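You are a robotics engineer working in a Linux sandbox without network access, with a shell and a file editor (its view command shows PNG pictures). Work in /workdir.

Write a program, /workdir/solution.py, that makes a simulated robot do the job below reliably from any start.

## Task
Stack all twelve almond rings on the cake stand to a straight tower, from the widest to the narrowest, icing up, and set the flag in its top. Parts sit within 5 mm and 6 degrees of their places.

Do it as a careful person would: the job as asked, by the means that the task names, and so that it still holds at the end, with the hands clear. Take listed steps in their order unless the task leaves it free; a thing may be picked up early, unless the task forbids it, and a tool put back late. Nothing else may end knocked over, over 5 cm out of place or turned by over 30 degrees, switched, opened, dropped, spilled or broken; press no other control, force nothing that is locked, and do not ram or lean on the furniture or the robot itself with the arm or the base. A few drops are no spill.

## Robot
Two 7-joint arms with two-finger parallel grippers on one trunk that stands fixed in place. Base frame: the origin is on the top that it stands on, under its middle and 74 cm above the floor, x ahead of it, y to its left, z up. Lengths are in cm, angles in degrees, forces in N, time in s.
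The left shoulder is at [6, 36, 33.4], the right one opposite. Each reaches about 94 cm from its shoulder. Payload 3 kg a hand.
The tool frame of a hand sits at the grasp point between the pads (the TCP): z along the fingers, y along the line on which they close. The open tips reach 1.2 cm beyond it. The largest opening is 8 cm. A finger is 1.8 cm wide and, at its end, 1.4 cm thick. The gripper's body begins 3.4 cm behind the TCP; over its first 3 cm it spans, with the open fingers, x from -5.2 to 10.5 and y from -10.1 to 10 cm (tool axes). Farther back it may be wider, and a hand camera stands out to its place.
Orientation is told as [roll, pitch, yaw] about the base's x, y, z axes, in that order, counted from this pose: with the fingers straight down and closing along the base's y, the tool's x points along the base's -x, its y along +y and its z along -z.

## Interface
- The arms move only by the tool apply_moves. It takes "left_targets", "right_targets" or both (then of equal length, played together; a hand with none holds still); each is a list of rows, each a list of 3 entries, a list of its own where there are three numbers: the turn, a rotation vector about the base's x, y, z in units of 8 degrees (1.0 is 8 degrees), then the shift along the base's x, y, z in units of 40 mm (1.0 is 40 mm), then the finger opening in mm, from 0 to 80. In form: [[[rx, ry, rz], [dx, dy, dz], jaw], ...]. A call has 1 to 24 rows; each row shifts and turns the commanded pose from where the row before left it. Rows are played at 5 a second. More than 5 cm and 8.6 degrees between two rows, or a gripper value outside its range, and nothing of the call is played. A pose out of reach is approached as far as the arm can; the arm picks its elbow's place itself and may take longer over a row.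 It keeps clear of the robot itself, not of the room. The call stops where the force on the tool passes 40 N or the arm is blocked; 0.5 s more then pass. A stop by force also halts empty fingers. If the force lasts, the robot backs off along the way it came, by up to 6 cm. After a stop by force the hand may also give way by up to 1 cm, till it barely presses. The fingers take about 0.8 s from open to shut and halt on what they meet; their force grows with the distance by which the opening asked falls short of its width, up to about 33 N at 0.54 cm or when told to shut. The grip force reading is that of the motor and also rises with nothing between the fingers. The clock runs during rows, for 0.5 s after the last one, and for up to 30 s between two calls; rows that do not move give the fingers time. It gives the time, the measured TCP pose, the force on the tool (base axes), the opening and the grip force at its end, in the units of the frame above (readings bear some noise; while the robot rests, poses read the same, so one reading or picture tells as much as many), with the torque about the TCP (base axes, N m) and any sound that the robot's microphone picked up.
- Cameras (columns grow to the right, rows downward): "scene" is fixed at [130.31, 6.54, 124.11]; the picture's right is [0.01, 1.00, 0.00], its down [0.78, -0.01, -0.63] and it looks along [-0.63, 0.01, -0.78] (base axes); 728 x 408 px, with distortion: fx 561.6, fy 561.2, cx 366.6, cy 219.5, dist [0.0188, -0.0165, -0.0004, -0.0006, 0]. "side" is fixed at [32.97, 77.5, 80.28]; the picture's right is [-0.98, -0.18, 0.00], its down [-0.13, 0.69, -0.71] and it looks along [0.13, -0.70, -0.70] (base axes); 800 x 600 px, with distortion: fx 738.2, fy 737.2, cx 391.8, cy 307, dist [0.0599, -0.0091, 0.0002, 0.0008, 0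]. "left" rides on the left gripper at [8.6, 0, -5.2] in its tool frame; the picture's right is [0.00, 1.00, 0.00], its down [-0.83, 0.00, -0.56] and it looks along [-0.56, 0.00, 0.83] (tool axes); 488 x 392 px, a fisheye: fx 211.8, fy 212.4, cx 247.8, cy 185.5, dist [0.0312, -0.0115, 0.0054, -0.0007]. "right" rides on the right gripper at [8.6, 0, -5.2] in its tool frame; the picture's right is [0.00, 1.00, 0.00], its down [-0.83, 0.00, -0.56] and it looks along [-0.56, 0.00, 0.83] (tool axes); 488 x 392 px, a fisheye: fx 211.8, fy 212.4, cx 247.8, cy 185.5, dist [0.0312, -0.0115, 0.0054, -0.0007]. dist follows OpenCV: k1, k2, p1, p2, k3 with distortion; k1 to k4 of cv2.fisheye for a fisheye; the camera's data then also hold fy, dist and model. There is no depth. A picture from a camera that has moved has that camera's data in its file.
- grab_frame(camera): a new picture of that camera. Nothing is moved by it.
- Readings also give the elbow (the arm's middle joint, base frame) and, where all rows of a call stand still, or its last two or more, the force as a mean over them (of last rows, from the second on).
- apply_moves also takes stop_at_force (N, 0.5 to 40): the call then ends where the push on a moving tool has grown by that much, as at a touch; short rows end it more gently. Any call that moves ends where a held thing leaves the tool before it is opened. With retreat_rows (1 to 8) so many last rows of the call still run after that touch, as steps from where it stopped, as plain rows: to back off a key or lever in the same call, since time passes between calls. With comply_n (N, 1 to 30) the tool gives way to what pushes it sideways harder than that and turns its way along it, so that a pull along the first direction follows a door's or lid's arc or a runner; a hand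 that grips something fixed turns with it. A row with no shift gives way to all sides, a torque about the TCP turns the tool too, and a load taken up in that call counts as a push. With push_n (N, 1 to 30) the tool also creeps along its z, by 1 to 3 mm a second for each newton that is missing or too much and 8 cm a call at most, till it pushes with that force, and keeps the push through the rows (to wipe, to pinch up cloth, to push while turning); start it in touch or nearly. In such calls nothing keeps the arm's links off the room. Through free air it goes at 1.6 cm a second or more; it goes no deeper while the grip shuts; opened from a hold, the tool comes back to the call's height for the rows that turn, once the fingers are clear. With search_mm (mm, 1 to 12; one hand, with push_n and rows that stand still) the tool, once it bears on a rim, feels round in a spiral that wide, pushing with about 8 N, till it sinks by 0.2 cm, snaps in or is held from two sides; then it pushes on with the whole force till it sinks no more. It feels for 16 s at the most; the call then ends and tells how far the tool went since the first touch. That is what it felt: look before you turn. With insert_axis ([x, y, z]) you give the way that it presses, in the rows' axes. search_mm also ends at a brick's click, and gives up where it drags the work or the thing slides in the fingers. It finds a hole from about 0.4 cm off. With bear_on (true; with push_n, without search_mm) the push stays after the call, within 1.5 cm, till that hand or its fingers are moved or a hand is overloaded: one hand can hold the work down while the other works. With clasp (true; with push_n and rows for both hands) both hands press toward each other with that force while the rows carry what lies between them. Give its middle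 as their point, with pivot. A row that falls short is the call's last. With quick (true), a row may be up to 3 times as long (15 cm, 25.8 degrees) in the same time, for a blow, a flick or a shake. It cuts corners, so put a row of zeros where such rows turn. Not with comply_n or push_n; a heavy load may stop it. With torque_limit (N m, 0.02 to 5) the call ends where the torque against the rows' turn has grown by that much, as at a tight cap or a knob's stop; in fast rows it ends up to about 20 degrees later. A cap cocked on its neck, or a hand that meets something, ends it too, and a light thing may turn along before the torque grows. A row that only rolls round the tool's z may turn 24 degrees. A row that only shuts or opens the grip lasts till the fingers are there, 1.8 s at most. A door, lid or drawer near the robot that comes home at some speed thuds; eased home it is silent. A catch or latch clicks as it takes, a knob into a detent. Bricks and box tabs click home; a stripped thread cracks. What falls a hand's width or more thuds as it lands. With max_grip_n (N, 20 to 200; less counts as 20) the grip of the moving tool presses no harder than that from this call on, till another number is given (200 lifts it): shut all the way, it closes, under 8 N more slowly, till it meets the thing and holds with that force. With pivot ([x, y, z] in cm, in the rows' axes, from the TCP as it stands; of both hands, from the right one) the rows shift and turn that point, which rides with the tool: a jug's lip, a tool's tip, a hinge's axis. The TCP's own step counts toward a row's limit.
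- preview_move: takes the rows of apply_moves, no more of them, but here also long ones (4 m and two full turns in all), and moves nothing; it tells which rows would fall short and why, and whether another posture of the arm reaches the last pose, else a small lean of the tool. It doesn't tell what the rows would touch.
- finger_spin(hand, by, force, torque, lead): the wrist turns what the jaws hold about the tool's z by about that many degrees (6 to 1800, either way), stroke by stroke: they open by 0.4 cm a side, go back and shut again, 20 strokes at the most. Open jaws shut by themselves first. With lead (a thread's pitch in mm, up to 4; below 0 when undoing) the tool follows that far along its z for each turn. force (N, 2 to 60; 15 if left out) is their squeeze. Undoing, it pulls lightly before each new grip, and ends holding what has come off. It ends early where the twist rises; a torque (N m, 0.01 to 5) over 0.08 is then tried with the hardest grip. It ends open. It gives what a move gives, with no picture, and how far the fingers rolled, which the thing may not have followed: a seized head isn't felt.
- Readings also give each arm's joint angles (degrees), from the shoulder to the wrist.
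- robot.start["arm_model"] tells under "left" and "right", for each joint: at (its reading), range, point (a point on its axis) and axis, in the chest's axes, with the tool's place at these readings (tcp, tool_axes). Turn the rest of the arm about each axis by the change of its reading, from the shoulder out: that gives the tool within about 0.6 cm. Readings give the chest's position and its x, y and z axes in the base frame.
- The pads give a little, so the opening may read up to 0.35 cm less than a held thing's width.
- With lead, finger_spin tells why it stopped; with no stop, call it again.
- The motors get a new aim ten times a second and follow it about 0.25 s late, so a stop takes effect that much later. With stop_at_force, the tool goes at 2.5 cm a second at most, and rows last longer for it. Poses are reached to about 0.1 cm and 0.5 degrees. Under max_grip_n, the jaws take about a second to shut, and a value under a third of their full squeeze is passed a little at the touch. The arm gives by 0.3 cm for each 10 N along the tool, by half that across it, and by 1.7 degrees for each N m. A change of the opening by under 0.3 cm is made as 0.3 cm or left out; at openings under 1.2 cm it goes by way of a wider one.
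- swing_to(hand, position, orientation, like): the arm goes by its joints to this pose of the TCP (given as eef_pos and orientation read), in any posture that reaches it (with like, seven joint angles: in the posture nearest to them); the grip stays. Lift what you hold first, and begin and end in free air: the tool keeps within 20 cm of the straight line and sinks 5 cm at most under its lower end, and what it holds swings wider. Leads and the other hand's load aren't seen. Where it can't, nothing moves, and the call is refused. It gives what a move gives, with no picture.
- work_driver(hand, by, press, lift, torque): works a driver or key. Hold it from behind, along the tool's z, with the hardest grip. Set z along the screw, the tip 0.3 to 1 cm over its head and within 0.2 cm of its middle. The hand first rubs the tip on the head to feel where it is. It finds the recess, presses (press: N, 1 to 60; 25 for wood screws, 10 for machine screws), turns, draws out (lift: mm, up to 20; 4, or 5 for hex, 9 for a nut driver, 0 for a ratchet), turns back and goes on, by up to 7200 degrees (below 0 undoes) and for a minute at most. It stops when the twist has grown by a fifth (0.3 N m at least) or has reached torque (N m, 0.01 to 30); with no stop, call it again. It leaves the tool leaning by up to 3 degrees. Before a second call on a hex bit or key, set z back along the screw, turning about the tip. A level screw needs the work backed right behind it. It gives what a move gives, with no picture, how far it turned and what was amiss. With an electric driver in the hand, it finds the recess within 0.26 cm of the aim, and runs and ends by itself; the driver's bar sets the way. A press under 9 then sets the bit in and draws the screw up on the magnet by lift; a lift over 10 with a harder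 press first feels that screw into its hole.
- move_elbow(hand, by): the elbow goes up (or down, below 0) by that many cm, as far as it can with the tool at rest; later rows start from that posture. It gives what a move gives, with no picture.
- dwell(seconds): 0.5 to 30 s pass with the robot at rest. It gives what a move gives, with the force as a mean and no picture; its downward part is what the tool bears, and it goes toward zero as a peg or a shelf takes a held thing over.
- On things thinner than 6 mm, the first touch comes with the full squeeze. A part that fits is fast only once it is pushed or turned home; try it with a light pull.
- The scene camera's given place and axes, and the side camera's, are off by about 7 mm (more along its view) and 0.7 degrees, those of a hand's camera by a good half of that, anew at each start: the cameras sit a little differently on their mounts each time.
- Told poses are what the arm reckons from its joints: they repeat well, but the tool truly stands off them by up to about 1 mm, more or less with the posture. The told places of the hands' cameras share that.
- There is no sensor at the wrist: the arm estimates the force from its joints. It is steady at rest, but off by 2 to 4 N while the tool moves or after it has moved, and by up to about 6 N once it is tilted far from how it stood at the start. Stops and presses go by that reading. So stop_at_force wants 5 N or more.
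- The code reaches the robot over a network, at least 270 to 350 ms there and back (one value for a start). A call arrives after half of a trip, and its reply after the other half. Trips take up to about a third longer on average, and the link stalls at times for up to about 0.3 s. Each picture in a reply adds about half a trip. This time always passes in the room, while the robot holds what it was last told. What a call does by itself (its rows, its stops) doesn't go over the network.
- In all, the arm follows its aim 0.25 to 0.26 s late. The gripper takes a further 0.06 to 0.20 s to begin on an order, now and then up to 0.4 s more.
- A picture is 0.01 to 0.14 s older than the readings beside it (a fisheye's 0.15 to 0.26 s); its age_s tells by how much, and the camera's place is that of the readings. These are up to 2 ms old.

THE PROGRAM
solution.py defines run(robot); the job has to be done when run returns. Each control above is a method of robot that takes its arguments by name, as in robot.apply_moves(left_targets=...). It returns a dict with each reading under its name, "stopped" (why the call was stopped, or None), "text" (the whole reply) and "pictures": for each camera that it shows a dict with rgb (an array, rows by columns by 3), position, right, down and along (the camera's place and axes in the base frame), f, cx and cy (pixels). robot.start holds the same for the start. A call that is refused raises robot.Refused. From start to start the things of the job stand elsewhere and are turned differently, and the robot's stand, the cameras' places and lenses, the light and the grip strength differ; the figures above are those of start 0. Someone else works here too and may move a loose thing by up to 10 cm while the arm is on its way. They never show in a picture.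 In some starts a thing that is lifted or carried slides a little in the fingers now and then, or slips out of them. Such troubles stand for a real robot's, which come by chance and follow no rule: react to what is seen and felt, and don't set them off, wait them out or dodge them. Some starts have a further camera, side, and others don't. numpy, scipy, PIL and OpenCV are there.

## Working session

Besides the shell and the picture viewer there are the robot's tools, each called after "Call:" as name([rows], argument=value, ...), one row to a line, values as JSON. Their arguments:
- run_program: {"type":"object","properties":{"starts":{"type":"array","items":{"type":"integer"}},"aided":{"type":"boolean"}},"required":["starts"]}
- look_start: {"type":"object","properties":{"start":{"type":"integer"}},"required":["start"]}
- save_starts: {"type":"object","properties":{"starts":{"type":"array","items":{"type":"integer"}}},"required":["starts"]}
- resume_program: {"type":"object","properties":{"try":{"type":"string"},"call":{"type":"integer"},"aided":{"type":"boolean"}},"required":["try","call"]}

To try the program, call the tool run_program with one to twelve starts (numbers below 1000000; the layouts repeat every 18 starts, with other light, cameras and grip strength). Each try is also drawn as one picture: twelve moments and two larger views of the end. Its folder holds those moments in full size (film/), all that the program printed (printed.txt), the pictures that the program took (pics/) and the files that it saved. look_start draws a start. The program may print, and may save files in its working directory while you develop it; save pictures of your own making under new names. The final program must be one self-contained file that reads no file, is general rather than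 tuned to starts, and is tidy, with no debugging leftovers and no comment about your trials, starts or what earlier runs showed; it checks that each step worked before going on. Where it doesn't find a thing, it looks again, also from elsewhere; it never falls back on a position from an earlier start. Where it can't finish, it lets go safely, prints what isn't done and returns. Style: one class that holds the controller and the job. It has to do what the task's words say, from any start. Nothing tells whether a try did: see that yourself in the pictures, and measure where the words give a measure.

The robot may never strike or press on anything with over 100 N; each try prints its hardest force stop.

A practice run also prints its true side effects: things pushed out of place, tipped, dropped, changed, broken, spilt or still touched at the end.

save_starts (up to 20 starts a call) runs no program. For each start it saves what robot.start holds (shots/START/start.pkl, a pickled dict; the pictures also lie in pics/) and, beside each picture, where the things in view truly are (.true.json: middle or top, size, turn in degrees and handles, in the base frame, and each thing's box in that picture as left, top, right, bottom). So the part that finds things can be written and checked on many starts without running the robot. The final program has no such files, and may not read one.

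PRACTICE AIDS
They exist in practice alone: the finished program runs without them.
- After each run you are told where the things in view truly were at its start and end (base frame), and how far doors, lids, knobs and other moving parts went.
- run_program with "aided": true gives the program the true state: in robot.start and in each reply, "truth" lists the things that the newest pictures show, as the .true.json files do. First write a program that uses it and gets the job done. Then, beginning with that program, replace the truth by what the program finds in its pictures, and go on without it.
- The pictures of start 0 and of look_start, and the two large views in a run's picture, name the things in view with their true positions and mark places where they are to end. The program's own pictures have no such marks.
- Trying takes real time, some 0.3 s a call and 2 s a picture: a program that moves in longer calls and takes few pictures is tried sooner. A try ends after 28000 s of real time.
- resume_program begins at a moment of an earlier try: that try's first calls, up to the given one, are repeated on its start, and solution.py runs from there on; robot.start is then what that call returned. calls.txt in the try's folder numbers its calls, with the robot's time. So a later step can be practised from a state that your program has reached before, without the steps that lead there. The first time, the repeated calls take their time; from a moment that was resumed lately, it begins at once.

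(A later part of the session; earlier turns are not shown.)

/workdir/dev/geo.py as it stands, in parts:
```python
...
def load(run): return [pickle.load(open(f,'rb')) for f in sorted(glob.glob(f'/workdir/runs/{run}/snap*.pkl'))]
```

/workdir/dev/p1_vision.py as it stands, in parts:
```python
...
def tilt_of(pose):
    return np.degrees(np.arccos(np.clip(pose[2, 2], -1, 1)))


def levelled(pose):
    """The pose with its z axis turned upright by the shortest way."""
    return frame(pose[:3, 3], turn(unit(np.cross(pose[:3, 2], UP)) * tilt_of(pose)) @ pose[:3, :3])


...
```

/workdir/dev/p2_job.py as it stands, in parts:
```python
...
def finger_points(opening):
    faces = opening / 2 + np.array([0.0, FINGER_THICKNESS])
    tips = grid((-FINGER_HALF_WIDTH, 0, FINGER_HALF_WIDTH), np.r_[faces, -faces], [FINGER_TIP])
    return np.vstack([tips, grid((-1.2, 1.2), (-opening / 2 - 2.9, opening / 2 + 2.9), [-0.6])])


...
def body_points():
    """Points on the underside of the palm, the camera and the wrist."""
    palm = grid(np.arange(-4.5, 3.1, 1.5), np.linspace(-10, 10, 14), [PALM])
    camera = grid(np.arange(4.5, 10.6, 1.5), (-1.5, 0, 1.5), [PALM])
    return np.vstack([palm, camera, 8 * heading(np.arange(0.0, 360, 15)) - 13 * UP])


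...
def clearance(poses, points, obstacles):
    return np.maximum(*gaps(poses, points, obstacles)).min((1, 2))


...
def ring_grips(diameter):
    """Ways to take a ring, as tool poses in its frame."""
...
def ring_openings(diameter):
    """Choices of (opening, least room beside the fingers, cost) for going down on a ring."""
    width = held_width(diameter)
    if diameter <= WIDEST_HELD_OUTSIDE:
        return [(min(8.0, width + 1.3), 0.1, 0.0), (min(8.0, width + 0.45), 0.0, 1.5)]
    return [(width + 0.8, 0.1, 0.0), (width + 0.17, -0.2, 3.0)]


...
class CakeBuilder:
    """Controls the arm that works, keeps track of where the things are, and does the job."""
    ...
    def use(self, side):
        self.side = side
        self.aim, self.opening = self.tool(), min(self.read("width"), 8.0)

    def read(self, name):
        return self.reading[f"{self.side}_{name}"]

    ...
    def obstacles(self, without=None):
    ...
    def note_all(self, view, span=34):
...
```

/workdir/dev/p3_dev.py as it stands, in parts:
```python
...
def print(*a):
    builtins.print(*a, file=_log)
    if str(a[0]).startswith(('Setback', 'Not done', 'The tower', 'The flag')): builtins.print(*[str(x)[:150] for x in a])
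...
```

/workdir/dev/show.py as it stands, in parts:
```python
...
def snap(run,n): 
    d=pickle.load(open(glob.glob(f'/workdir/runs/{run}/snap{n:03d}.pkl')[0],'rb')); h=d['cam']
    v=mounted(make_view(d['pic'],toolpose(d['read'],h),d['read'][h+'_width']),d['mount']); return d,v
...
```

```bash
cd /workdir/dev; sed -n 421,820p p2_job.py
```

```text
        if not self.knows(name):
            self.tries += MOST_TRIES // 2
            raise Setback(f"the search for the {label(name)} found nothing")

    def nearer_arm(self):
        """The arm from which the farthest of the things seen so far is nearest."""
        places = self.last_seen.values()
        return min(SIDES, key=lambda side: max((np.linalg.norm(place - self.shoulder(side)) for place in places), default=0))

    def survey(self):
        """Finds the stand, the rings and the flag, and takes the arm that reaches them best."""
        for side in SIDES:
            self.use(side)
            self.note_all(self.look())
        self.take_arm(self.nearer_arm())
        for name in (STAND, DIAMETERS[0], FLAG):
            self.search(name)
        if self.nearer_arm() != self.side:
            self.take_arm(self.nearer_arm())

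    def calibrate(self):
        """Finds how the camera sits on its mount, from looks at the stand out of several directions."""
        sightings, stand = [], self.stand
        for twist, lean, roll, aside in ((80, 0, 0, 0), (45, 34, 0, 5), (20, 15, 20, -5),
                                         (-20, 15, -20, 5), (-60, 34, 0, -5), (-100, 5, 0, 0)):
            rotation = hand_rotation(self.easy_yaw(stand[:3, 3]) + twist, lean, roll)
            pose = frame(stand[:3, 3] + rotation @ (-19 * CAMERA_AXIS - CAMERA + (0, aside, 0)), rotation)
            if self.hand_room(pose[None])[0] > 2 and self.in_reach(pose):
                self.travel(pose)
                score, seen = find_stand(self.look(), stand[:3, 3], 3)
                if score > STAND_SEEN:
                    sightings.append((self.view, trace(self.view, stand_pattern(), seen, 2)))
        if len(sightings) < 4:
            self.stand = None
            raise Setback("the stand wasn't seen often enough to check the camera")
        mount, stand, error = fit_mount(stand, sightings)
        if error > 0.6:
            self.stand = None
            raise Setback("the looks at the stand don't agree")
        self.mounts[self.side], self.stand = mount, frame((*stand[:2, 3], STAND_TOP))

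    def follow_stand(self, view):
        """Checks the stand's place in a picture that can show it, and takes the tower along if it has been moved."""
        screens = self.tower + self.load_screens()
        if len(facing(view, stand_pattern(), self.stand, screens)) < len(stand_pattern().points) / 4:
            return
        score, pose = fit_stand(view, self.stand, screens)
        if score < STAND_FOLLOWED:
            score, pose = find_stand(view, self.stand[:3, 3], 12)
        if score < STAND_FOLLOWED:
            raise Setback("the stand isn't to be seen")
        shift = (pose[:3, 3] - self.stand[:3, 3]) * (1, 1, 0)
        if np.linalg.norm(shift) > 0.2:
            self.stand = shifted(self.stand, shift)
            self.tower = [(diameter, shifted(pose, shift)) for diameter, pose in self.tower]

    def follow_top_ring(self, view):
        """Checks in a picture that can show it that the tower's top ring hasn't been brushed out of place."""
        for diameter, pose in self.tower[-1:]:
            pattern, screens = icing_pattern(diameter), self.load_screens()
            if len(facing(view, pattern, pose, screens)) < len(pattern.points) / 4:
                return
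            pushes = np.arange(-1.2, 1.3, 0.4)
            others = [pose @ frame((x, y, 0), turn(UP * yaw)) for x, y, yaw in grid(pushes, pushes, (-6, 0, 6))]
            score, pose = follow_ring(view, diameter, pose, others, screens)
            if score < RING_FOLLOWED or not self.note_top_ring(len(self.tower) - 1, pose):
                raise Setback(f"the {label(diameter)} is no longer in its place")

    def load_screens(self):
        """The load as something that hides other things; the marzipan counts as a ring without a hole."""
        if self.load is None:
            return []
        return [(2 * MARZIPAN_RADIUS if self.load.name == FLAG else self.load.name, self.tool() @ self.load.pose)]

    # ------------------------------------------------------------ rings

    def plan_grip(self, diameter, ring):
        """The tool pose and the opening with which a ring is best taken where it lies."""
        poses, choices = (levelled(ring) if tilt_of(ring) < 3 else ring) @ ring_grips(diameter), ring_openings(diameter)
        obstacles = self.obstacles(without=diameter)
        common = self.effort(poses) + 8 * tightness(clearance(poses, body_points(), obstacles), 0.5, 3)
        costs = np.array([common + cost + 3 * tightness(clearance(poses, finger_points(opening), obstacles), least, 0.5)
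                          + 8 * rim_risk(self.view, poses, opening, diameter, ring) for opening, least, cost in choices])
        index = self.cheapest(costs.min(0), lambda index: self.in_reach(backed(poses[index], OVERLOOK), poses[index]))
        return poses[index], choices[costs[:, index].argmin()][0]

    def approach_ring(self, diameter):
        """Brings the open fingers to just above a ring, looking on the way; gives its pose and the grip's."""
        overlooked = None
        for _ in range(8):
            self.search(diameter)
            ring = self.loose[diameter][1]
            grip, self.opening = self.plan_grip(diameter, ring)
            if overlooked is None or level_distance(ring, overlooked) > 3:
                self.travel(backed(grip, OVERLOOK))
                self.note_all(self.look(), 22)
                overlooked = ring
                continue
            self.travel(shifted(grip, UP * HOVER))
            score, seen = refit_ring(self.look(), diameter, ring)
            if score > RING_FOLLOWED and np.linalg.norm(seen[:3, 3] - ring[:3, 3]) < 0.6:
                return seen, shifted(grip, seen[:3, 3] - ring[:3, 3])
            overlooked = None
        raise Setback(f"the {label(diameter)} couldn't be made out")

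    def grip_ring(self, diameter):
        """Shuts the fingers on a ring with a light force, and checks that it is between them."""
        opening = held_width(diameter) - GRIP_FORCE / PAD_STIFFNESS
        for _ in range(4):
            width, force = self.set_fingers(opening, 4)
            if width < held_width(diameter) - 0.45:
                break
            if GRIP_RANGE[0] < force < GRIP_RANGE[1]:
                return
            self.set_fingers(opening + 0.35, 2)
            opening += (force - GRIP_FORCE) / PAD_STIFFNESS * 0.7
        raise Setback(f"the fingers didn't get a light hold of the {label(diameter)}")

    def see_held_ring(self):
        """Measures how the ring lies in the fingers, where it may have slid, drooped or swivelled between the pads."""
        view, diameter = self.look(), self.load.name
        slides = grid((-0.5, 0, 0.5), (0, 0.4, 0.8), (-7, 0, 7), range(-32, 33, 8))
        others = [view.tool @ frame((x, 0, z), turn((droop, swivel, 0))) @ self.load.pose
                  for x, z, droop, swivel in slides]
        score, pose = follow_ring(view, diameter, view.tool @ self.load.pose, others)
        if score < RING_FOLLOWED or self.read("finger_force") < 2:
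            raise Setback(f"the {label(diameter)} isn't in the fingers")
        self.load.pose = np.linalg.inv(view.tool) @ pose

    def pick_ring(self, diameter):
        if self.flag and self.flag.cloth_score < CLOTH_SEEN:
            with suppress(Setback):
                self.measure_flag()
        ring, grip = self.approach_ring(diameter)
        try:
            if self.opening < held_width(diameter) + 0.4:
                self.move(shifted(grip, UP * 0.85), pace=0.3, stop_at_force=8)
                self.set_fingers(held_width(diameter) + 1.2)
                self.set_fingers(held_width(diameter) + 0.6, 2)
            self.move(grip, pace=0.4, stop_at_force=8)
        except Setback:
            if self.reading["stopped"]:
                tips = placed(self.tool(), finger_points(self.opening)[:12])
                self.snags += [(x, y, 0, 0.1, z + 0.3) for x, y, z in tips]
            raise
        self.grip_ring(diameter)
        del self.loose[diameter]
        self.take_up(diameter, ring_points(diameter), ring, held_width(diameter) + 0.8)
        self.rise(3.0, pace=1.5)

    def take_up(self, name, points, pose, freed_at):
        """Notes a load: its outer points, its pose in the hand, and the opening that sets it free."""
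        self.load = SimpleNamespace(name=name, points=points, pose=np.linalg.inv(self.tool()) @ pose,
                                    freed_at=freed_at, taken_at=self.tool())

    def tool_for(self, place, yaw):
        """The tool pose near this yaw at which the load stands upright at a position."""
        upright = levelled(frame(rotation=hand_rotation(yaw, *hand_angles(self.tool()[:3, :3])[1:]) @ self.load.pose[:3, :3]))
        return shifted(upright, place) @ np.linalg.inv(self.load.pose)

    def carry_to(self, place, height, see_load):
        """Carries the load to a height above the position that place() gives, and lines it up by sight."""
        see_load()
        yaws = np.arange(0.0, 360, 15)
        poses = np.array([self.tool_for(place(), yaw) for yaw in yaws])
        costs = self.effort(poses) + 8 * tightness(clearance(poses, body_points(), self.obstacles()), 0.5, 3)
        yaw = yaws[self.cheapest(costs, lambda index: self.in_reach(shifted(poses[index], UP * height), poses[index]))]
        self.carry_low(self.tool_for(place() + UP * height, yaw))
        for _ in range(5):
            see_load()
            self.follow_stand(self.view)
            self.follow_top_ring(self.view)
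            goal = self.tool_for(place() + UP * height, yaw)
            if alike(goal, self.tool(), 0.4, 3):
                return shifted(goal, -UP * height)
            self.travel(goal)
        raise Setback("the load doesn't line up with its place")

    def tower_top(self):
        return self.stand[:3, 3] + UP * RING_HEIGHT * len(self.tower)

    def place_ring(self):
        diameter = self.load.name
        goal = self.carry_to(lambda: self.tower_top() + UP * RING_HEIGHT / 2, HEAD_ROOM + 0.2, self.see_held_ring)
        self.move(shifted(goal, UP * 0.6), pace=0.6)
        with suppress(Setback):
            self.move(shifted(goal, UP * 0.04), pace=0.3, stop_at_force=8)
        ring = self.release()
        self.rise(4.0, pace=2)
        score, ring = refit_ring(self.look(), diameter, ring)
        self.follow_stand(self.view)
        if score < RING_FOLLOWED or not self.note_top_ring(len(self.tower), ring):
            raise Setback(f"the {label(diameter)} doesn't sit right")

    def note_top_ring(self, level, ring):
        """Records a ring that is seen at this level as the tower's top if it sits right, else as loose."""
        diameter = DIAMETERS[level]
        del self.tower[level:]
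        self.loose.pop(diameter, None)
        if sits_right(diameter, ring, self.tower_top() + UP * RING_HEIGHT / 2):
            self.tower.append((diameter, ring))
        else:
            self.loose[diameter] = RING_CLEAR, ring
        return len(self.tower) > level

    def check_tower(self):
        """Looks whether a ring has come to lie on the tower, or its top ring has been pushed out of place."""
        view = self.look_down_at(self.stand[:3, 3], self.tower_top()[2] + 17)
        self.follow_stand(view)
        fits = []
        for level in range(max(len(self.tower) - 2, 0), min(len(self.tower) + 1, len(DIAMETERS))):
            seat = shifted(self.stand, UP * RING_HEIGHT * (level + 0.5))
            fits.append((*find_ring(view, DIAMETERS[level], tipped(seat, (0, 10, 20)), 5, least_shown=0.6), level))
        score, ring, level = max(fits, key=lambda fit: fit[0])
        if score > RING_CLEAR:
            self.note_top_ring(level, ring)

    # ------------------------------------------------------------ flag

    def look_at(self, point, yaws, distance=20):
        """Takes a slanting picture of a point, at the first of these yaws that is clear and in reach."""
        rotations = [hand_rotation(yaw, lean) for lean in (0, 15) for yaw in yaws]
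        poses = np.array([frame(point - rotation @ (distance * CAMERA_AXIS + CAMERA), rotation) for rotation in rotations])
        costs = 0.2 * np.arange(len(poses)) + self.strain(poses) + 5 * tightness(self.hand_room(poses), 1.5, 3)
        self.travel(poses[self.cheapest(costs, lambda index: self.in_reach(poses[index]))])
        return self.look()

    def measure_flag(self):
        """Measures the flag's pose from looks out of two directions."""
        near, outlines = self.flag.pose, []
        for angle in bearing(near[:3, 0]) + np.array([50, 130]):
            view = self.look_at(near[:3, 3] + 2 * UP, angle + np.array([0, 180, 20, 200, -20, 160]))
            blobs = [blob for blob in pink_blobs(view) if np.linalg.norm(blob[0] - near[:3, 3]) < 13]
            outlines += [(view, outline) for _, outline in blobs[:1]]
        if len(outlines) < 2:
            self.flag = None
            raise Setback("the flag isn't to be seen")
        pose, score, error = fit_flag(outlines, blobs[0][0])
        self.record_flag(pose, score)
        if error > 2 or score < CLOTH_SEEN:
            raise Setback("the flag couldn't be made out")
        return pose

    def see_marzipan(self, expected):
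        """The flag's pose near an expected one, from a new picture; None where it isn't there."""
        for middle, outline in pink_blobs(self.look()):
            if np.linalg.norm(middle - expected[:3, 3]) < 3:
                return fit_marzipan([(self.view, outline)], expected, (0.3, 0.3, 0.3))[0]
        return None

    def see_held_flag(self):
        """Measures how the flag hangs in the fingers; where they hide its marzipan, their force has to tell."""
        expected = self.tool() @ self.load.pose
        pose = self.see_marzipan(expected)
        if in_sight(self.view, placed(expected, marzipan_surface())).mean() < 0.95:
            pose = expected if self.holds() else None
        if pose is None or np.linalg.norm(pose[:3, 3] - expected[:3, 3]) > 1.8:
            raise Setback("the flag isn't in the fingers")
        self.load.pose = np.linalg.inv(self.tool()) @ pose

    def pinch(self, width):
        """Shuts the fingers on a part of the flag by a hair, since a firm pinch squashes the marzipan.

        The fingers don't always stop so finely, so they try anew, from different openings, till the hold lasts.
        """
        strokes = cycle((PINCH_STROKE, 0.35, PINCH_STROKE, 0.65))
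        for share, stroke in zip(np.linspace(1, 0.5, 60).clip(min=0.92), strokes):
            with suppress(Setback):
                if all(self.set_fingers(width * share, 4)[1] > PINCH_FORCE for _ in range(2)):
                    return
            self.set_fingers(width + stroke, 2)
        raise Setback("the fingers didn't get hold of the flag")

    def flag_seat(self):
        return self.tower_top() + UP * (PEG_TIP - PEG_SINKS)

    def check_flag(self):
        """Measures the flag and notes whether it sits right in the tower's top."""
        flag = self.measure_flag()
        self.flag_is_set = sits_right(FLAG, flag, self.flag_seat())
        return levelled(flag) if tilt_of(flag) < 2.5 else flag

    def pick_flag(self, flag):
        grips, widths = zip(*flag_grips())
        poses, obstacles = flag @ np.array(grips), self.obstacles(without=FLAG)
        costs = self.strain(poses) + 8 * tightness(clearance(poses, body_points(), obstacles), 0.5, 3)
        for index, (grip, width) in enumerate(zip(grips, widths)):
            fingers = clearance(poses[[index]], finger_points(width + PINCH_STROKE), obstacles)[0]
            costs[index] += (180 - tilt_of(grip)) / 10 + 3 * tightness(fingers, 0.1, 0.6)
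        index = self.cheapest(costs, lambda index: self.in_reach(backed(poses[index], 5), poses[index]))
        self.opening = widths[index] + PINCH_STROKE
        self.travel(backed(poses[index], 5))
        seen = self.see_marzipan(flag)
        if seen is None or level_distance(seen, flag) > 0.6:
            raise Setback("the flag isn't where it was")
        grip = shifted(poses[index], seen[:3, 3] - flag[:3, 3])
        with suppress(Setback):
            self.move(backed(grip, 4), grip, pace=0.5, stop_at_force=6)
        if np.linalg.norm(self.tool()[:3, 3] - grip[:3, 3]) > 0.7:
            raise Setback("the fingers met something on their way to the flag")
        self.pinch(widths[index])
        self.flag = None
        self.take_up(FLAG, flag_points(), seen, widths[index] + PINCH_STROKE)
        self.rise(3.0, pace=1.0)
        self.see_held_flag()

    def place_flag(self):
        height = PEG_SINKS + HEAD_ROOM + 0.2
        self.rise(max(0, self.flag_seat()[2] + height - (self.tool() @ self.load.pose)[2, 3]))
        goal = self.carry_to(self.flag_seat, height, self.see_held_flag)
        self.move(shifted(goal, UP * (PEG_SINKS + 0.4)), pace=0.6)
        with suppress(Setback):
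            self.move(shifted(goal, UP * 0.04), pace=0.3, stop_at_force=6)
        self.record_flag(self.release(), 1.0)
        self.move(backed(self.aim, 5), pace=1.5)
        self.check_flag()
        if not self.flag_is_set:
            raise Setback("the flag doesn't sit right")

    # ------------------------------------------------------------ the whole job

    def holds(self):
        """Whether the fingers still press on their load."""
        return self.read("finger_force") > PINCH_FORCE / 3 and self.read("width") > STICK_WIDTH / 2

    def release(self):
        """Opens the fingers, and gives the pose in which the load was left."""
        load, pose = self.load, self.tool() @ self.load.pose
        self.load, self.last_seen[load.name] = None, pose[:3, 3]
        self.set_fingers(load.freed_at, 4)
        return pose

    def put_back(self):
        """Sets the load down where it was taken from."""
        self.travel(shifted(self.load.taken_at, UP * 3))
        with suppress(Setback):
            self.move(self.load.taken_at, pace=0.4, stop_at_force=8)
        self.release()
        self.rise(6.0)

    def recover(self, last):
        """Gets clear after a setback. A load that is still held gets a second try before it is put back."""
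        if self.load and not self.holds():
            self.release()
        if self.load is None:
            self.set_fingers(max(self.opening, self.read("width") + 0.5))
        self.rise(2.0 if self.load else 6.0, pace=2)
        if self.load and (last or self.tries % 2 == 0):
            self.put_back()
        if self.load is None and self.stand is not None and not last:
            self.loose.pop(self.due(), None)
            self.check_tower()

    def due(self):
        """The part that goes on the tower next."""
        return [*DIAMETERS, FLAG][len(self.tower)]

    def next_step(self):
        if self.stand is None:
            self.survey()
            self.calibrate()
        elif self.load and self.load.name != self.due():
            self.put_back()
        elif self.due() != FLAG:
            if self.load is None:
                self.pick_ring(self.due())
            self.place_ring()
        elif self.load is None:
            self.search(FLAG)
            flag = self.check_flag()
            if not self.flag_is_set:
                self.pick_flag(flag)
                self.place_flag()
        else:
            self.place_flag()

    def build(self):
        setbacks = 0
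        while not self.flag_is_set and self.tries < MOST_TRIES and setbacks < 4 * MOST_TRIES:
            try:
                self.next_step()
                self.tries = 0
            except (Setback, self.robot.Refused) as setback:
                print(f"Setback: {setback}.")
                self.tries, setbacks = self.tries + 1, setbacks + 1
                with suppress(Setback, self.robot.Refused):
                    self.recover(last=self.tries >= MOST_TRIES or setbacks == 4 * MOST_TRIES)
        if self.flag_is_set:
            print("The tower stands and the flag is set.")
        else:
            print(f"Not done: {len(DIAMETERS) - len(self.tower)} rings aren't stacked, and the flag isn't set.")


def run(robot):
    CakeBuilder(robot).build()
```

```bash
cd /workdir/dev; cat p3_dev.py | head -120; cat show.py; cat restore.py; ls ../runs | tail -12
```

```text
# ---- development harness
import pickle, time, traceback, builtins
CALL_LIMIT, TIME_LIMIT, T0 = 2500, 1500, time.time()
_log = open('log.txt', 'w', buffering=1)
def print(*a):
    builtins.print(*a, file=_log)
    if str(a[0]).startswith(('Setback', 'Not done', 'The tower', 'The flag')): builtins.print(*[str(x)[:150] for x in a])
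class Spy:
    def __init__(s, robot):
        s.r = robot; s.start = robot.start; s.Refused = robot.Refused; s.n = 0; s.last = robot.start; s.truth = {}; s.previews = 0; s.calls = 0
    def note(s, o):
        for t in o.get('truth', []) or []:
            if 'size' not in t or t['size'][0] > 20: continue
            k = round(t['size'][0], 1); old = s.truth.get(k)
            if old and (np.abs(np.subtract(old['centre'], t['centre'])).max() > 0.25 or abs(old.get('tilt', 0) - t.get('tilt', 0)) > 2):
                print('      TRUE', k, old['centre'], '->', t['centre'], 'tilt', t.get('tilt'), 'yaw', t['yaw'])
            s.truth[k] = t
    def moved(s, o, h, what):
        s.last = o; s.note(o); s.calls += 1
        if s.calls > CALL_LIMIT or time.time() - T0 > TIME_LIMIT: raise SystemError('harness limit')
        if o['stopped'] or o.get('heard') or 'short' in o['text']: print('   !!', o['clock'], o['stopped'], '| heard', o.get('heard'), '|', o['text'].split('\n')[0][:400])
        print('      mv#%d t%.0f' % (s.calls, o['clock']), what, o[h + '_eef_pos'], o[h + '_orientation'], 'w', o[h + '_width'], o[h + '_finger_force'], 'F', o[h + '_force'], 'q', np.round(o[h + '_joint angles']).astype(int).tolist(), 'pv', s.previews)
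        s.previews = 0
        return o
    def apply_moves(s, **k):
        h = 'left' if 'left_targets' in k else 'right'
        return s.moved(s.r.apply_moves(**k), h, len(k[h + '_targets']))
    def swing_to(s, **k): return s.moved(s.r.swing_to(**k), k['hand'], 'swing')
    def move_elbow(s, **k): return s.moved(s.r.move_elbow(**k), k['hand'], 'elbow')
    def preview_move(s, **k):
        s.previews += 1; s.calls += 1; o = s.r.preview_move(**k)
        if 'every row is in reach' not in o['text'] and s.previews < 4: print('      pv', o['text'][:260].replace('\n', ' '))
        return o
    def grab_frame(s, camera):
        o = s.r.grab_frame(camera=camera); s.note(o); s.calls += 1
        d = dict(pic=o['pictures'][camera], cam=camera, mount=s.job.mounts.get(camera), read={k: v for k, v in s.last.items() if k not in ('pictures', 'text', 'truth')}, truth=o.get('truth'),
                 tower=list(s.job.tower), stand=s.job.stand, load=s.job.load and dict(vars(s.job.load)), tag=[f.name for f in traceback.extract_stack()[-5:-2]])
        pickle.dump(d, open('snap%03d.pkl' % s.n, 'wb')); print('      snap', s.n, d['tag'][-2:]); s.n += 1
        return o
    def __getattr__(s, n): return getattr(s.r, n)
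def _logged(f):
    def g(view, *a, **k):
        o = f(view, *a, **k); who = traceback.extract_stack()[-2].name
        if who not in ('note_rings', 'find_ring', 'best_ring_fit', 'follow_ring'): print('   ', who, f.__name__, round(o[0], 2), o[1] is not None and (o[1][:3, 3].round(2), round(tilt_of(o[1]), 1)))
        return o
    return g
refit_ring, find_ring, find_stand, follow_ring = map(_logged, (refit_ring, find_ring, find_stand, follow_ring))
class DevBuilder(CakeBuilder):
    def note_all(self, *a, **k):
        super().note_all(*a, **k)
        print('      seen', ' '.join('%s(%.1f,%.1f)' % (D, *p[:2, 3]) for D, (r, p) in sorted(self.loose.items(), reverse=True)), '| stand', self.stand is not None and self.stand[:2, 3].round(1), '| flag', self.flag and (self.flag.pose[:3, 3].round(1), round(bearing(self.flag.pose[:3, 0])), round(self.flag.cloth_score, 2)))
    def calibrate(self):
        super().calibrate(); print('mount', self.mounts[self.side].round(2))
    def follow_stand(self, view):
        old = self.stand; super().follow_stand(view)
        if old is not self.stand: print('   STAND moved', (self.stand - old)[:3, 3].round(2))
    def pick_flag(self, flag):
        print('== flag', flag[:3].round(2).tolist()); super().pick_flag(flag)
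    def pick_ring(self, D):
        print('== ring', D); super().pick_ring(D)
def run(robot):
    spy = Spy(robot); spy.job = DevBuilder(spy); t = time.process_time()
    try: spy.job.build()
    except SystemError: builtins.print('HARNESS LIMIT')
    print('cpu', time.process_time() - t)
from t6 import *
import sys
def snap(run,n): 
    d=pickle.load(open(glob.glob(f'/workdir/runs/{run}/snap{n:03d}.pkl')[0],'rb')); h=d['cam']
    v=mounted(make_view(d['pic'],toolpose(d['read'],h),d['read'][h+'_width']),d['mount']); return d,v
def tr(d):
    return {round(t['size'][0],1):t for t in d['truth'] or [] if 'size' in t}
def draw(d,v,items=(),scale=2):
    im=cv2.resize(d['pic']['rgb'][...,::-1],None,fx=scale,fy=scale,interpolation=cv2.INTER_CUBIC).copy()
    for P,col in items:
        for x,y in (project(v,P)+.5)*scale-.5: cv2.circle(im,(int(round(x)),int(round(y))),1,col,-1)
    return im
if __name__=='__main__':
    ims=[draw(*snap(sys.argv[1],int(n)),scale=2 if len(sys.argv)<5 else 1) for n in sys.argv[2:]]
    k=2 if len(ims)<3 else 3
    while len(ims)>k and len(ims)%k: ims.append(ims[0]*0)
    cv2.imwrite('../my/show.png',np.vstack([np.hstack(ims[i:i+k]) for i in range(0,len(ims),k)]))
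def restore(robot, run, n):
    import pickle
    d = pickle.load(open(f'/workdir/runs/{run}/snap{n:03d}.pkl', 'rb'))
    if 'arm_model' not in robot.start: robot.start['arm_model'] = pickle.load(open('/workdir/shots/17/start.pkl', 'rb'))['arm_model']
    spy = Spy(robot); s = spy.job = DevBuilder(spy); s.use(d['cam']); s.mounts[d['cam']] = d['mount']; s.stand, s.tower = d['stand'], d['tower']
    if d['load']: s.load = SimpleNamespace(**{'freed_at': 2.6, **d['load']}); s.opening = 0.25
    return s
070_start61
070_start62
070_start63
071_start50
072_start50
072_start59
072_start64
072_start65
072_start66
072_start67
072_start68
072_start69
```

```bash
cd /workdir; grep -n -i -B6 -A3 "no clear pose" runs/072_start59/log.txt | cut -c1-220 | head -80
```

```text
68-      mv#59 t101 4 [37.8, 11.86, 4.77] [0.3, -0.1, -14.8] w 2.45 0.1 F [0.3, 0.0, 0.9] q [18, 16, 15, 154, -22, 12, 39] pv 0
69-      mv#60 t103 4 [37.71, 11.89, 8.73] [0.3, -0.1, -14.8] w 2.45 0.0 F [0.6, -0.4, -0.1] q [12, 8, 23, 156, -11, 17, 30] pv 0
70-      snap 18 ['next_step', 'place_ring']
71-    place_ring refit_ring 0.94 (array([36.25,  5.94,  3.99]), np.float64(0.3))
72-The 14.0 cm ring is 0.07 cm and 0.3 degrees off its place.
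73-== ring 13.2
74:Setback: no clear pose is in reach.
75-      mv#62 t106 3 [37.72, 11.88, 8.72] [0.3, -0.1, -14.8] w 2.95 0.0 F [0.5, -0.3, 0.0] q [12, 8, 23, 156, -11, 17, 30] pv 0
76-      mv#63 t107 5 [37.73, 11.88, 14.73] [0.3, -0.1, -14.8] w 2.95 0.0 F [-0.5, 0.6, -0.2] q [12, -5, 26, 156, 4, 28, 20] pv 0
77-      mv#65 t111 14 [36.19, -0.32, 13.83] [-0.1, 19.9, -89.8] w 2.95 0.1 F [-0.4, -0.2, 0.6] q [19, 16, 35, 130, -25, 56, -18] pv 1
--
80-    check_tower find_ring 0.56 (array([36.19,  5.31,  5.2 ]), np.float64(17.8))
81-The 14.0 cm ring is 0.11 cm and 0.1 degrees off its place.
82-== ring 13.2
83-      mv#68 t119 20 [62.37, 32.99, 22.22] [-0.1, 20.0, -43.5] w 2.95 0.1 F [-0.9, 0.6, -0.2] q [-5, 19, 13, 108, -17, 71, -28] pv 1
84-      snap 20 ['search', 'look_down_at']
85-      seen 13.2(57.7,37.5) 12.4(30.0,-16.6) 11.6(60.3,18.1) 10.8(69.8,29.3) 10.0(19.9,-5.3) 9.2(47.6,27.9) 8.4(19.5,-29.3) 7.6(10.0,-17.6) 6.8(57.7,37.5) 6.0(29.7,-16.4) 5.2(60.2,18.5) | stand [36.2  5.9] | flag (arra
86:Setback: no clear pose is in reach.
87-      mv#70 t122 3 [62.37, 32.97, 22.2] [-0.1, 20.0, -43.5] w 3.45 0.1 F [-1.1, 0.5, -0.2] q [-5, 19, 13, 108, -17, 71, -28] pv 0
88-      mv#71 t124 5 [62.38, 33.0, 28.19] [-0.1, 19.9, -43.5] w 3.45 0.1 F [-0.9, 0.9, 1.4] q [-5, 15, 13, 104, -15, 78, -30] pv 0
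89-      mv#73 t129 20 [36.18, -0.39, 13.9] [0.1, 20.1, -89.7] w 3.45 0.0 F [-0.6, 0.2, 0.9] q [21, 16, 33, 130, -25, 56, -18] pv 1
--
92-    check_tower find_ring 0.56 (array([35.61,  5.95,  5.36]), np.float64(20.1))
93-The 14.0 cm ring is 0.12 cm and 0.3 degrees off its place.
94-== ring 13.2
95-      mv#76 t136 20 [62.24, 33.23, 22.17] [0.1, 19.8, -43.1] w 3.45 0.0 F [-0.4, -1.3, 2.0] q [-6, 19, 14, 108, -17, 70, -28] pv 1
96-      snap 22 ['search', 'look_down_at']
97-      seen 13.2(57.7,37.5) 12.4(30.0,-16.6) 11.6(60.3,18.1) 10.8(69.8,29.3) 10.0(19.9,-5.3) 9.2(47.6,27.9) 8.4(19.5,-29.3) 7.6(10.0,-17.6) 6.8(57.7,37.5) 6.0(29.7,-16.4) 5.2(60.2,18.5) | stand [36.2  5.9] | flag (arra
98:Setback: no clear pose is in reach.
99-      mv#78 t140 3 [62.22, 33.22, 22.19] [0.1, 19.8, -43.2] w 3.95 0.1 F [-0.5, -1.5, 1.8] q [-6, 19, 14, 108, -17, 70, -28] pv 0
100-      mv#79 t142 5 [62.23, 33.25, 28.2] [0.1, 19.8, -43.2] w 3.95 0.1 F [-1.9, 0.4, 1.1] q [-6, 15, 14, 105, -15, 78, -30] pv 0
101-      mv#81 t147 20 [36.16, -0.36, 13.95] [0.0, 19.9, -89.9] w 3.95 0.0 F [-1.2, -0.9, 1.8] q [20, 16, 34, 130, -25, 56, -18] pv 1
--
168-      mv#127 t218 4 [31.66, 3.17, 7.48] [0.1, -0.6, -60.0] w 2.4 0.0 F [-1.0, -0.1, 0.6] q [27, 12, 22, 153, -16, 16, 4] pv 0
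169-      mv#128 t220 4 [31.64, 3.22, 11.52] [0.1, -0.6, -60.0] w 2.4 0.1 F [-1.1, 0.4, -0.3] q [23, 4, 28, 154, -5, 22, -4] pv 0
170-      snap 34 ['next_step', 'place_ring']
171-    place_ring refit_ring 0.95 (array([36.2 ,  5.86,  6.59]), np.float64(0.4))
172-The 12.4 cm ring is 0.09 cm and 0.4 degrees off its place.
173-== ring 11.6
174:Setback: no clear pose is in reach.
175-      mv#130 t222 3 [31.64, 3.21, 11.5] [0.1, -0.6, -60.0] w 2.9 0.0 F [-1.1, 0.3, -0.2] q [23, 4, 28, 154, -5, 22, -4] pv 0
176-      mv#131 t224 4 [31.61, 3.24, 17.48] [0.1, -0.6, -60.0] w 2.9 0.1 F [-0.6, -0.9, 0.0] q [24, -7, 28, 153, 6, 33, -13] pv 0
177-      mv#133 t227 10 [36.2, -0.37, 16.5] [-0.2, 20.0, -89.8] w 2.9 0.1 F [-1.2, 0.3, 0.5] q [26, 12, 28, 130, -20, 58, -22] pv 1
```

```bash
cd /workdir; grep -n -E "seen|Setback|== |snap" runs/072_start59/log.txt | sed -n 1,60p | cut -c1-330; cd dev; python3 show.py 072_start59 20 22
```

```text
1:      snap 0 ['next_step', 'survey']
3:      seen 13.2(57.9,37.4) 11.6(60.5,18.3) 10.8(69.7,29.0) 9.2(47.6,27.9) 6.8(57.7,37.0) 5.2(60.2,18.5) | stand False | flag (array([50.7, 18.3,  2. ]), 59, 0.07)
4:      snap 1 ['next_step', 'survey']
6:      seen 13.2(57.9,37.4) 11.6(60.5,18.3) 10.8(69.7,29.0) 9.2(47.6,27.9) 6.8(57.7,37.0) 5.2(60.2,18.5) | stand [36.5  5.5] | flag (array([50.7, 18.3,  2. ]), 59, 0.07)
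9:      snap 2 ['search', 'look_down_at']
10:      seen 13.2(57.9,37.4) 11.6(60.5,18.3) 10.8(69.7,29.0) 9.2(47.6,27.9) 6.8(57.7,37.0) 5.2(60.2,18.5) | stand [36.5  5.5] | flag (array([50.3, 17.8,  2. ]), 63, 0.18)
12:      snap 3 ['search', 'look_down_at']
13:      seen 13.2(57.8,37.3) 11.6(60.3,18.1) 10.8(69.7,28.8) 9.2(47.6,27.9) 6.8(57.7,37.0) 5.2(60.2,18.5) | stand [36.5  5.5] | flag (array([50.3, 17.8,  2. ]), 63, 0.18)
15:      snap 4 ['search', 'look_down_at']
16:      seen 13.2(57.8,37.3) 11.6(60.3,18.1) 10.8(69.7,28.8) 9.2(47.6,27.9) 6.8(57.7,37.0) 5.2(60.2,18.5) | stand [36.5  5.5] | flag (array([50.3, 17.8,  2. ]), 63, 0.18)
18:      snap 5 ['search', 'look_down_at']
19:      seen 14.0(10.4,-17.4) 13.2(57.8,37.3) 12.4(30.0,-16.6) 11.6(60.3,18.1) 10.8(69.7,28.8) 10.0(19.9,-5.3) 9.2(47.6,27.9) 7.6(10.6,-17.3) 6.8(57.7,37.0) 6.0(29.7,-16.4) 5.2(60.2,18.5) | stand [36.5  5.5] | flag (array([50.3, 17.8,  2. ]), 63, 0.18)
21:      snap 6 ['calibrate', 'calibrate']
24:      snap 7 ['calibrate', 'calibrate']
27:      snap 8 ['calibrate', 'calibrate']
30:      snap 9 ['calibrate', 'calibrate']
33:      snap 10 ['calibrate', 'calibrate']
36:      snap 11 ['calibrate', 'calibrate']
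39:== ring 14.0
41:      snap 12 ['measure_flag', 'look_at']
43:      snap 13 ['measure_flag', 'look_at']
45:      snap 14 ['pick_ring', 'approach_ring']
46:      seen 14.0(10.0,-17.6) 13.2(57.8,37.3) 12.4(30.0,-16.6) 11.6(60.3,18.1) 10.8(69.7,28.8) 10.0(19.9,-5.3) 9.2(47.6,27.9) 8.4(19.5,-29.3) 7.6(10.0,-17.6) 6.8(57.7,37.0) 6.0(29.7,-16.4) 5.2(60.2,18.5) | stand [36.2  5.9] | flag (array([50.3, 18. ,  2. ]), 62, 0.71)
48:      snap 15 ['pick_ring', 'approach_ring']
58:      snap 16 ['carry_to', 'see_held_ring']
62:      snap 17 ['carry_to', 'see_held_ring']
70:      snap 18 ['next_step', 'place_ring']
73:== ring 13.2
74:Setback: no clear pose is in reach.
78:      snap 19 ['check_tower', 'look_down_at']
82:== ring 13.2
84:      snap 20 ['search', 'look_down_at']
85:      seen 13.2(57.7,37.5) 12.4(30.0,-16.6) 11.6(60.3,18.1) 10.8(69.8,29.3) 10.0(19.9,-5.3) 9.2(47.6,27.9) 8.4(19.5,-29.3) 7.6(10.0,-17.6) 6.8(57.7,37.5) 6.0(29.7,-16.4) 5.2(60.2,18.5) | stand [36.2  5.9] | flag (array([50.3, 18. ,  2. ]), 62, 0.71)
86:Setback: no clear pose is in reach.
90:      snap 21 ['check_tower', 'look_down_at']
94:== ring 13.2
96:      snap 22 ['search', 'look_down_at']
97:      seen 13.2(57.7,37.5) 12.4(30.0,-16.6) 11.6(60.3,18.1) 10.8(69.8,29.3) 10.0(19.9,-5.3) 9.2(47.6,27.9) 8.4(19.5,-29.3) 7.6(10.0,-17.6) 6.8(57.7,37.5) 6.0(29.7,-16.4) 5.2(60.2,18.5) | stand [36.2  5.9] | flag (array([50.3, 18. ,  2. ]), 62, 0.71)
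98:Setback: no clear pose is in reach.
102:      snap 23 ['check_tower', 'look_down_at']
106:== ring 13.2
108:      snap 24 ['search', 'look_down_at']
109:      seen 13.2(57.7,37.5) 12.4(30.0,-16.6) 11.6(60.3,18.1) 10.8(69.8,29.3) 10.0(19.9,-5.3) 9.2(47.6,27.9) 8.4(19.5,-29.3) 7.6(10.0,-17.6) 6.8(57.7,37.5) 6.0(29.7,-16.4) 5.2(60.2,18.5) | stand [36.2  5.9] | flag (array([50.3, 18. ,  2. ]), 62, 0.71)
111:      snap 25 ['pick_ring', 'approach_ring']
112:      seen 13.2(57.7,37.5) 12.4(30.0,-16.6) 11.6(60.3,18.1) 10.8(69.8,29.3) 10.0(19.9,-5.3) 9.2(47.2,28.0) 8.4(19.5,-29.3) 7.6(10.0,-17.6) 6.8(57.7,37.5) 6.0(29.7,-16.4) 5.2(60.2,18.5) | stand [36.2  5.9] | flag (array([50.3, 18. ,  2. ]), 62, 0.71)
114:      snap 26 ['pick_ring', 'approach_ring']
124:      snap 27 ['carry_to', 'see_held_ring']
128:      snap 28 ['carry_to', 'see_held_ring']
138:      snap 29 ['next_step', 'place_ring']
141:== ring 12.4
143:      snap 30 ['pick_ring', 'approach_ring']
144:      seen 12.4(29.9,-16.8) 11.6(60.3,18.1) 10.8(69.8,29.3) 10.0(19.9,-5.3) 9.2(47.2,28.0) 8.4(19.5,-29.3) 7.6(9.6,-17.8) 6.8(57.7,37.5) 6.0(29.9,-16.7) 5.2(60.2,18.5) | stand [36.2  5.9] | flag (array([50.3, 18. ,  2. ]), 62, 0.71)
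146:      snap 31 ['pick_ring', 'approach_ring']
156:      snap 32 ['carry_to', 'see_held_ring']
160:      snap 33 ['carry_to', 'see_held_ring']
170:      snap 34 ['next_step', 'place_ring']
173:== ring 11.6
174:Setback: no clear pose is in reach.
178:      snap 35 ['check_tower', 'look_down_at']
183:== ring 11.6
```

View /workdir/my/show.png

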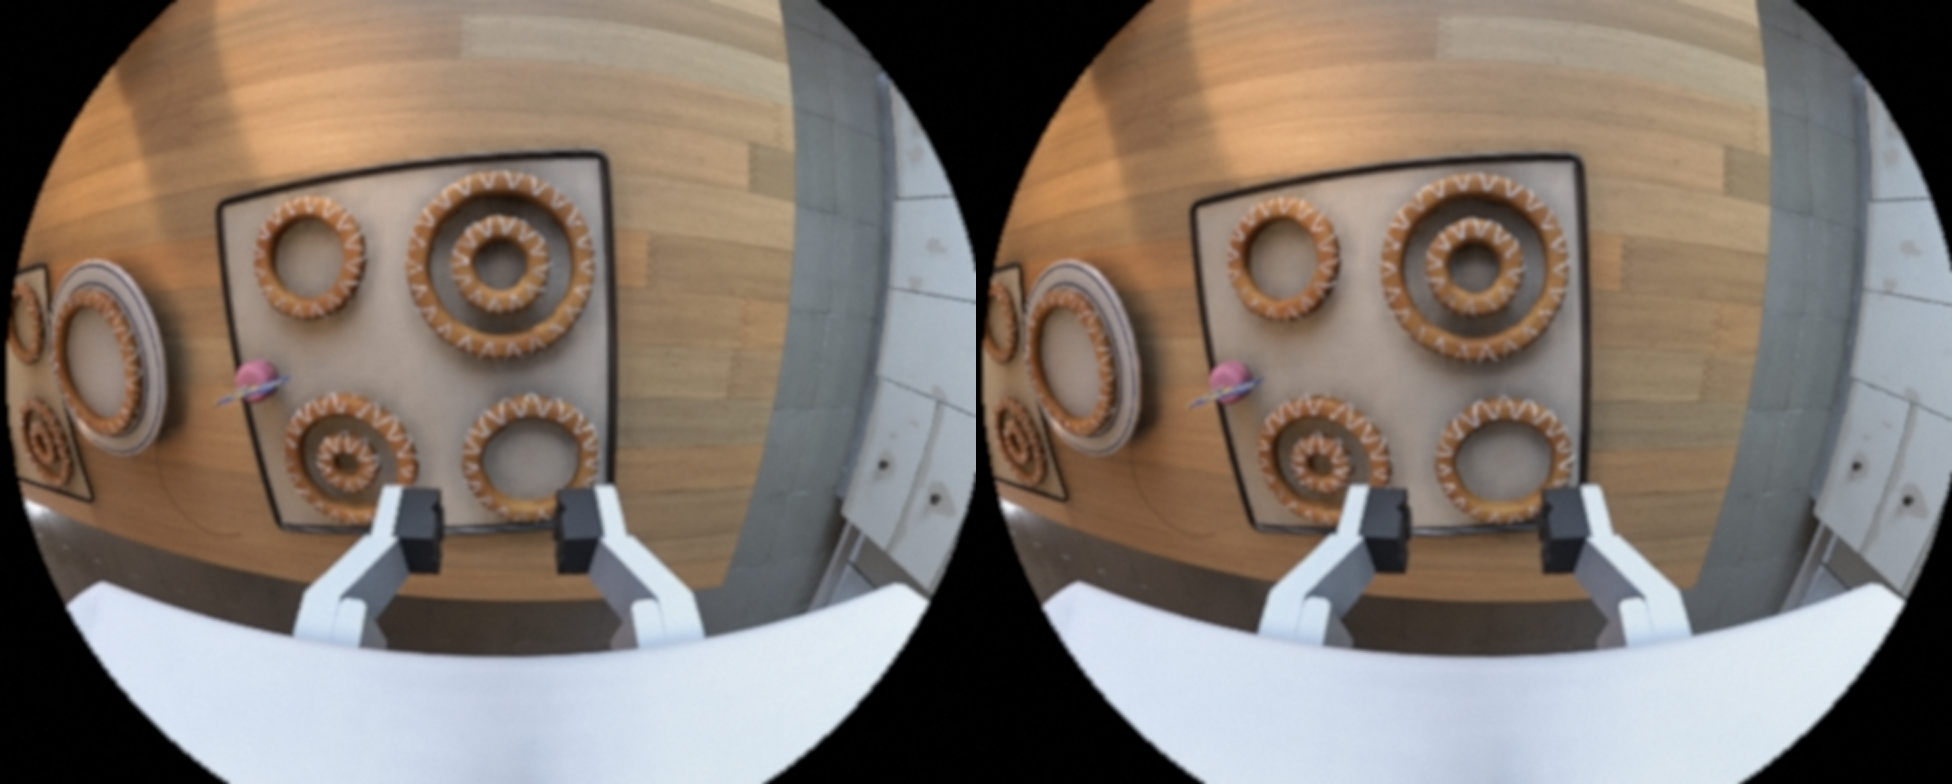

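```bash
cd /workdir/dev; cat t6.py | head -30; cat > t60.py <<'E'
from show import *
exec(open('p2_job.py').read())
class R: pass
r=R(); r.start=pickle.load(open('/workdir/shots/17/start.pkl','rb'))
s=CakeBuilder(r); s.use('left')
for n in (0,1,2,3,4,5,14,20,22,24):
    d,v=snap('072_start59',n); s.view=v; s.tower=d['tower']; s.stand=d['stand']
    s.note_all(v, 22 if n==14 else 34)
    print(n,[(D,round(sc,2),p[:3,3].round(2).tolist(),round(tilt_of(p),1)) for D,(sc,p) in s.loose.items() if D in (13.2,6.8,11.6,5.2)])
    if n>=14:
        ring=s.loose[13.2][1]; poses=(levelled(ring) if tilt_of(ring)<3 else ring)@ring_grips(13.2); ob=s.obstacles(without=13.2)
        print('   body',clearance(poses,body_points(),ob).max().round(2),[clearance(poses,finger_points(o),ob).max().round(2) for o,_,_ in ring_openings(13.2)], 'floor', clearance(poses,finger_points(2),ob[:1]).max().round(2))
E
timeout 500 python3 t60.py
```

```text
from p1_vision import *
import pickle, json, time, glob
def toolpose(d,h): return frame(d[h+'_eef_pos'],Rotation.from_euler('xyz',d[h+'_orientation'],degrees=True).as_matrix()@TOOL_DOWN)
def truth(i):
    T={}
    for f in glob.glob(f'/workdir/shots/{i}/pics/*.true.json'):
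        for t in json.load(open(f))['things']: T[t['size'][0]]=t
    return T
if __name__=='__main__':
  for i in range(18):
    d=pickle.load(open(f'/workdir/shots/{i}/start.pkl','rb')); T=truth(i); h='right' if i==12 else 'left'
    t0=time.time(); v=make_view(d['pictures'][h],toolpose(d,h),8)
    plane=frame((*d[h+'_eef_pos'][:2],1.7)); m,st=plane_map(v,v.icing,plane,36); line=''
    for D in DIAMETERS:
        g=ring_guesses(m,st,plane,D,2); q,p,sz=max([(*fit_ring(v,D,p),sz) for sz,p in g],key=lambda f:f[0])
        e=np.linalg.norm(p[:2,3]-T[D]['centre'][:2])
        line+=' %s%.2f/%02d'%('*' if e<1.5 else ' ',q,sz*1000)
    q,p=find_stand(v,plane[:2,3],30)
    line+=' st %.2f %.1f'%(q,np.linalg.norm(p[:2,3]-T[19.0]['centre'][:2]))
    for c,o in pink_blobs(v):
        p,e=fit_marzipan([(v,o)],frame((*c[:2],1.97)),(9,9,.01)); R,sc=fit_cloth([v],p[:3,3],True)
        line+=' | z%.1f e%.1f d%.1f yaw%+d s%.2f'%(c[2],e,np.linalg.norm(p[:2,3]-(T[6.5]['centre']-1.65*heading(T[6.5]['yaw']))[:2]),wrapped(bearing(R[:,0])-T[6.5]['yaw']),sc)
    print(i,line,'%.1fs'%(time.time()-t0))
0 [(5.2, np.float64(0.84), [60.17, 18.48, 1.94], np.float64(3.5)), (11.6, np.float64(0.8), [60.46, 18.29, 0.77], np.float64(1.3)), (6.8, np.float64(0.78), [57.75, 37.05, 1.81], np.float64(2.4)), (13.2, np.float64(0.71), [57.91, 37.42, 0.9], np.float64(0.6))]
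1 [(5.2, np.float64(0.84), [60.17, 18.48, 1.94], np.float64(3.5)), (11.6, np.float64(0.8), [60.46, 18.29, 0.77], np.float64(1.3)), (6.8, np.float64(0.78), [57.75, 37.05, 1.81], np.float64(2.4)), (13.2, np.float64(0.71), [57.91, 37.42, 0.9], np.float64(0.6))]
2 [(5.2, np.float64(0.84), [60.17, 18.48, 1.94], np.float64(3.5)), (11.6, np.float64(0.8), [60.46, 18.29, 0.77], np.float64(1.3)), (6.8, np.float64(0.78), [57.75, 37.05, 1.81], np.float64(2.4)), (13.2, np.float64(0.71), [57.91, 37.42, 0.9], np.float64(0.6))]
3 [(5.2, np.float64(0.84), [60.17, 18.48, 1.94], np.float64(3.5)), (6.8, np.float64(0.78), [57.75, 37.05, 1.81], np.float64(2.4)), (11.6, np.float64(0.8), [60.31, 18.13, 0.76], np.float64(1.3)), (13.2, np.float64(0.76), [57.8, 37.29, 0.88], np.float64(1.0))]
4 [(5.2, np.float64(0.84), [60.17, 18.48, 1.94], np.float64(3.5)), (6.8, np.float64(0.78), [57.75, 37.05, 1.81], np.float64(2.4)), (11.6, np.float64(0.8), [60.31, 18.13, 0.76], np.float64(1.3)), (13.2, np.float64(0.76), [57.8, 37.29, 0.88], np.float64(1.0))]
5 [(5.2, np.float64(0.84), [60.17, 18.48, 1.94], np.float64(3.5)), (6.8, np.float64(0.78), [57.75, 37.05, 1.81], np.float64(2.4)), (11.6, np.float64(0.8), [60.31, 18.13, 0.76], np.float64(1.3)), (13.2, np.float64(0.76), [57.8, 37.29, 0.88], np.float64(1.0))]
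14 [(5.2, np.float64(0.84), [60.17, 18.48, 1.94], np.float64(3.5)), (6.8, np.float64(0.78), [57.75, 37.05, 1.81], np.float64(2.4)), (11.6, np.float64(0.8), [60.31, 18.13, 0.76], np.float64(1.3)), (13.2, np.float64(0.76), [57.8, 37.29, 0.88], np.float64(1.0))]
   body 2.56 [np.float64(-0.18), np.float64(-0.24)] floor 0.43
20 [(5.2, np.float64(0.84), [60.17, 18.48, 1.94], np.float64(3.5)), (11.6, np.float64(0.8), [60.31, 18.13, 0.76], np.float64(1.3)), (6.8, np.float64(0.85), [57.73, 37.49, 2.0], np.float64(5.7)), (13.2, np.float64(0.82), [57.69, 37.51, 1.24], np.float64(1.9))]
   body 2.58 [np.float64(-0.22), np.float64(-0.22)] floor 0.79
22 [(5.2, np.float64(0.84), [60.17, 18.48, 1.94], np.float64(3.5)), (11.6, np.float64(0.8), [60.31, 18.13, 0.76], np.float64(1.3)), (6.8, np.float64(0.85), [57.73, 37.49, 2.0], np.float64(5.7)), (13.2, np.float64(0.82), [57.69, 37.51, 1.24], np.float64(1.9))]
   body 2.58 [np.float64(-0.22), np.float64(-0.22)] floor 0.79
24 [(5.2, np.float64(0.84), [60.17, 18.48, 1.94], np.float64(3.5)), (11.6, np.float64(0.8), [60.31, 18.13, 0.76], np.float64(1.3)), (6.8, np.float64(0.85), [57.73, 37.49, 2.0], np.float64(5.7)), (13.2, np.float64(0.82), [57.69, 37.51, 1.24], np.float64(1.9))]
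   body 2.58 [np.float64(-0.22), np.float64(-0.22)] floor 0.79
```

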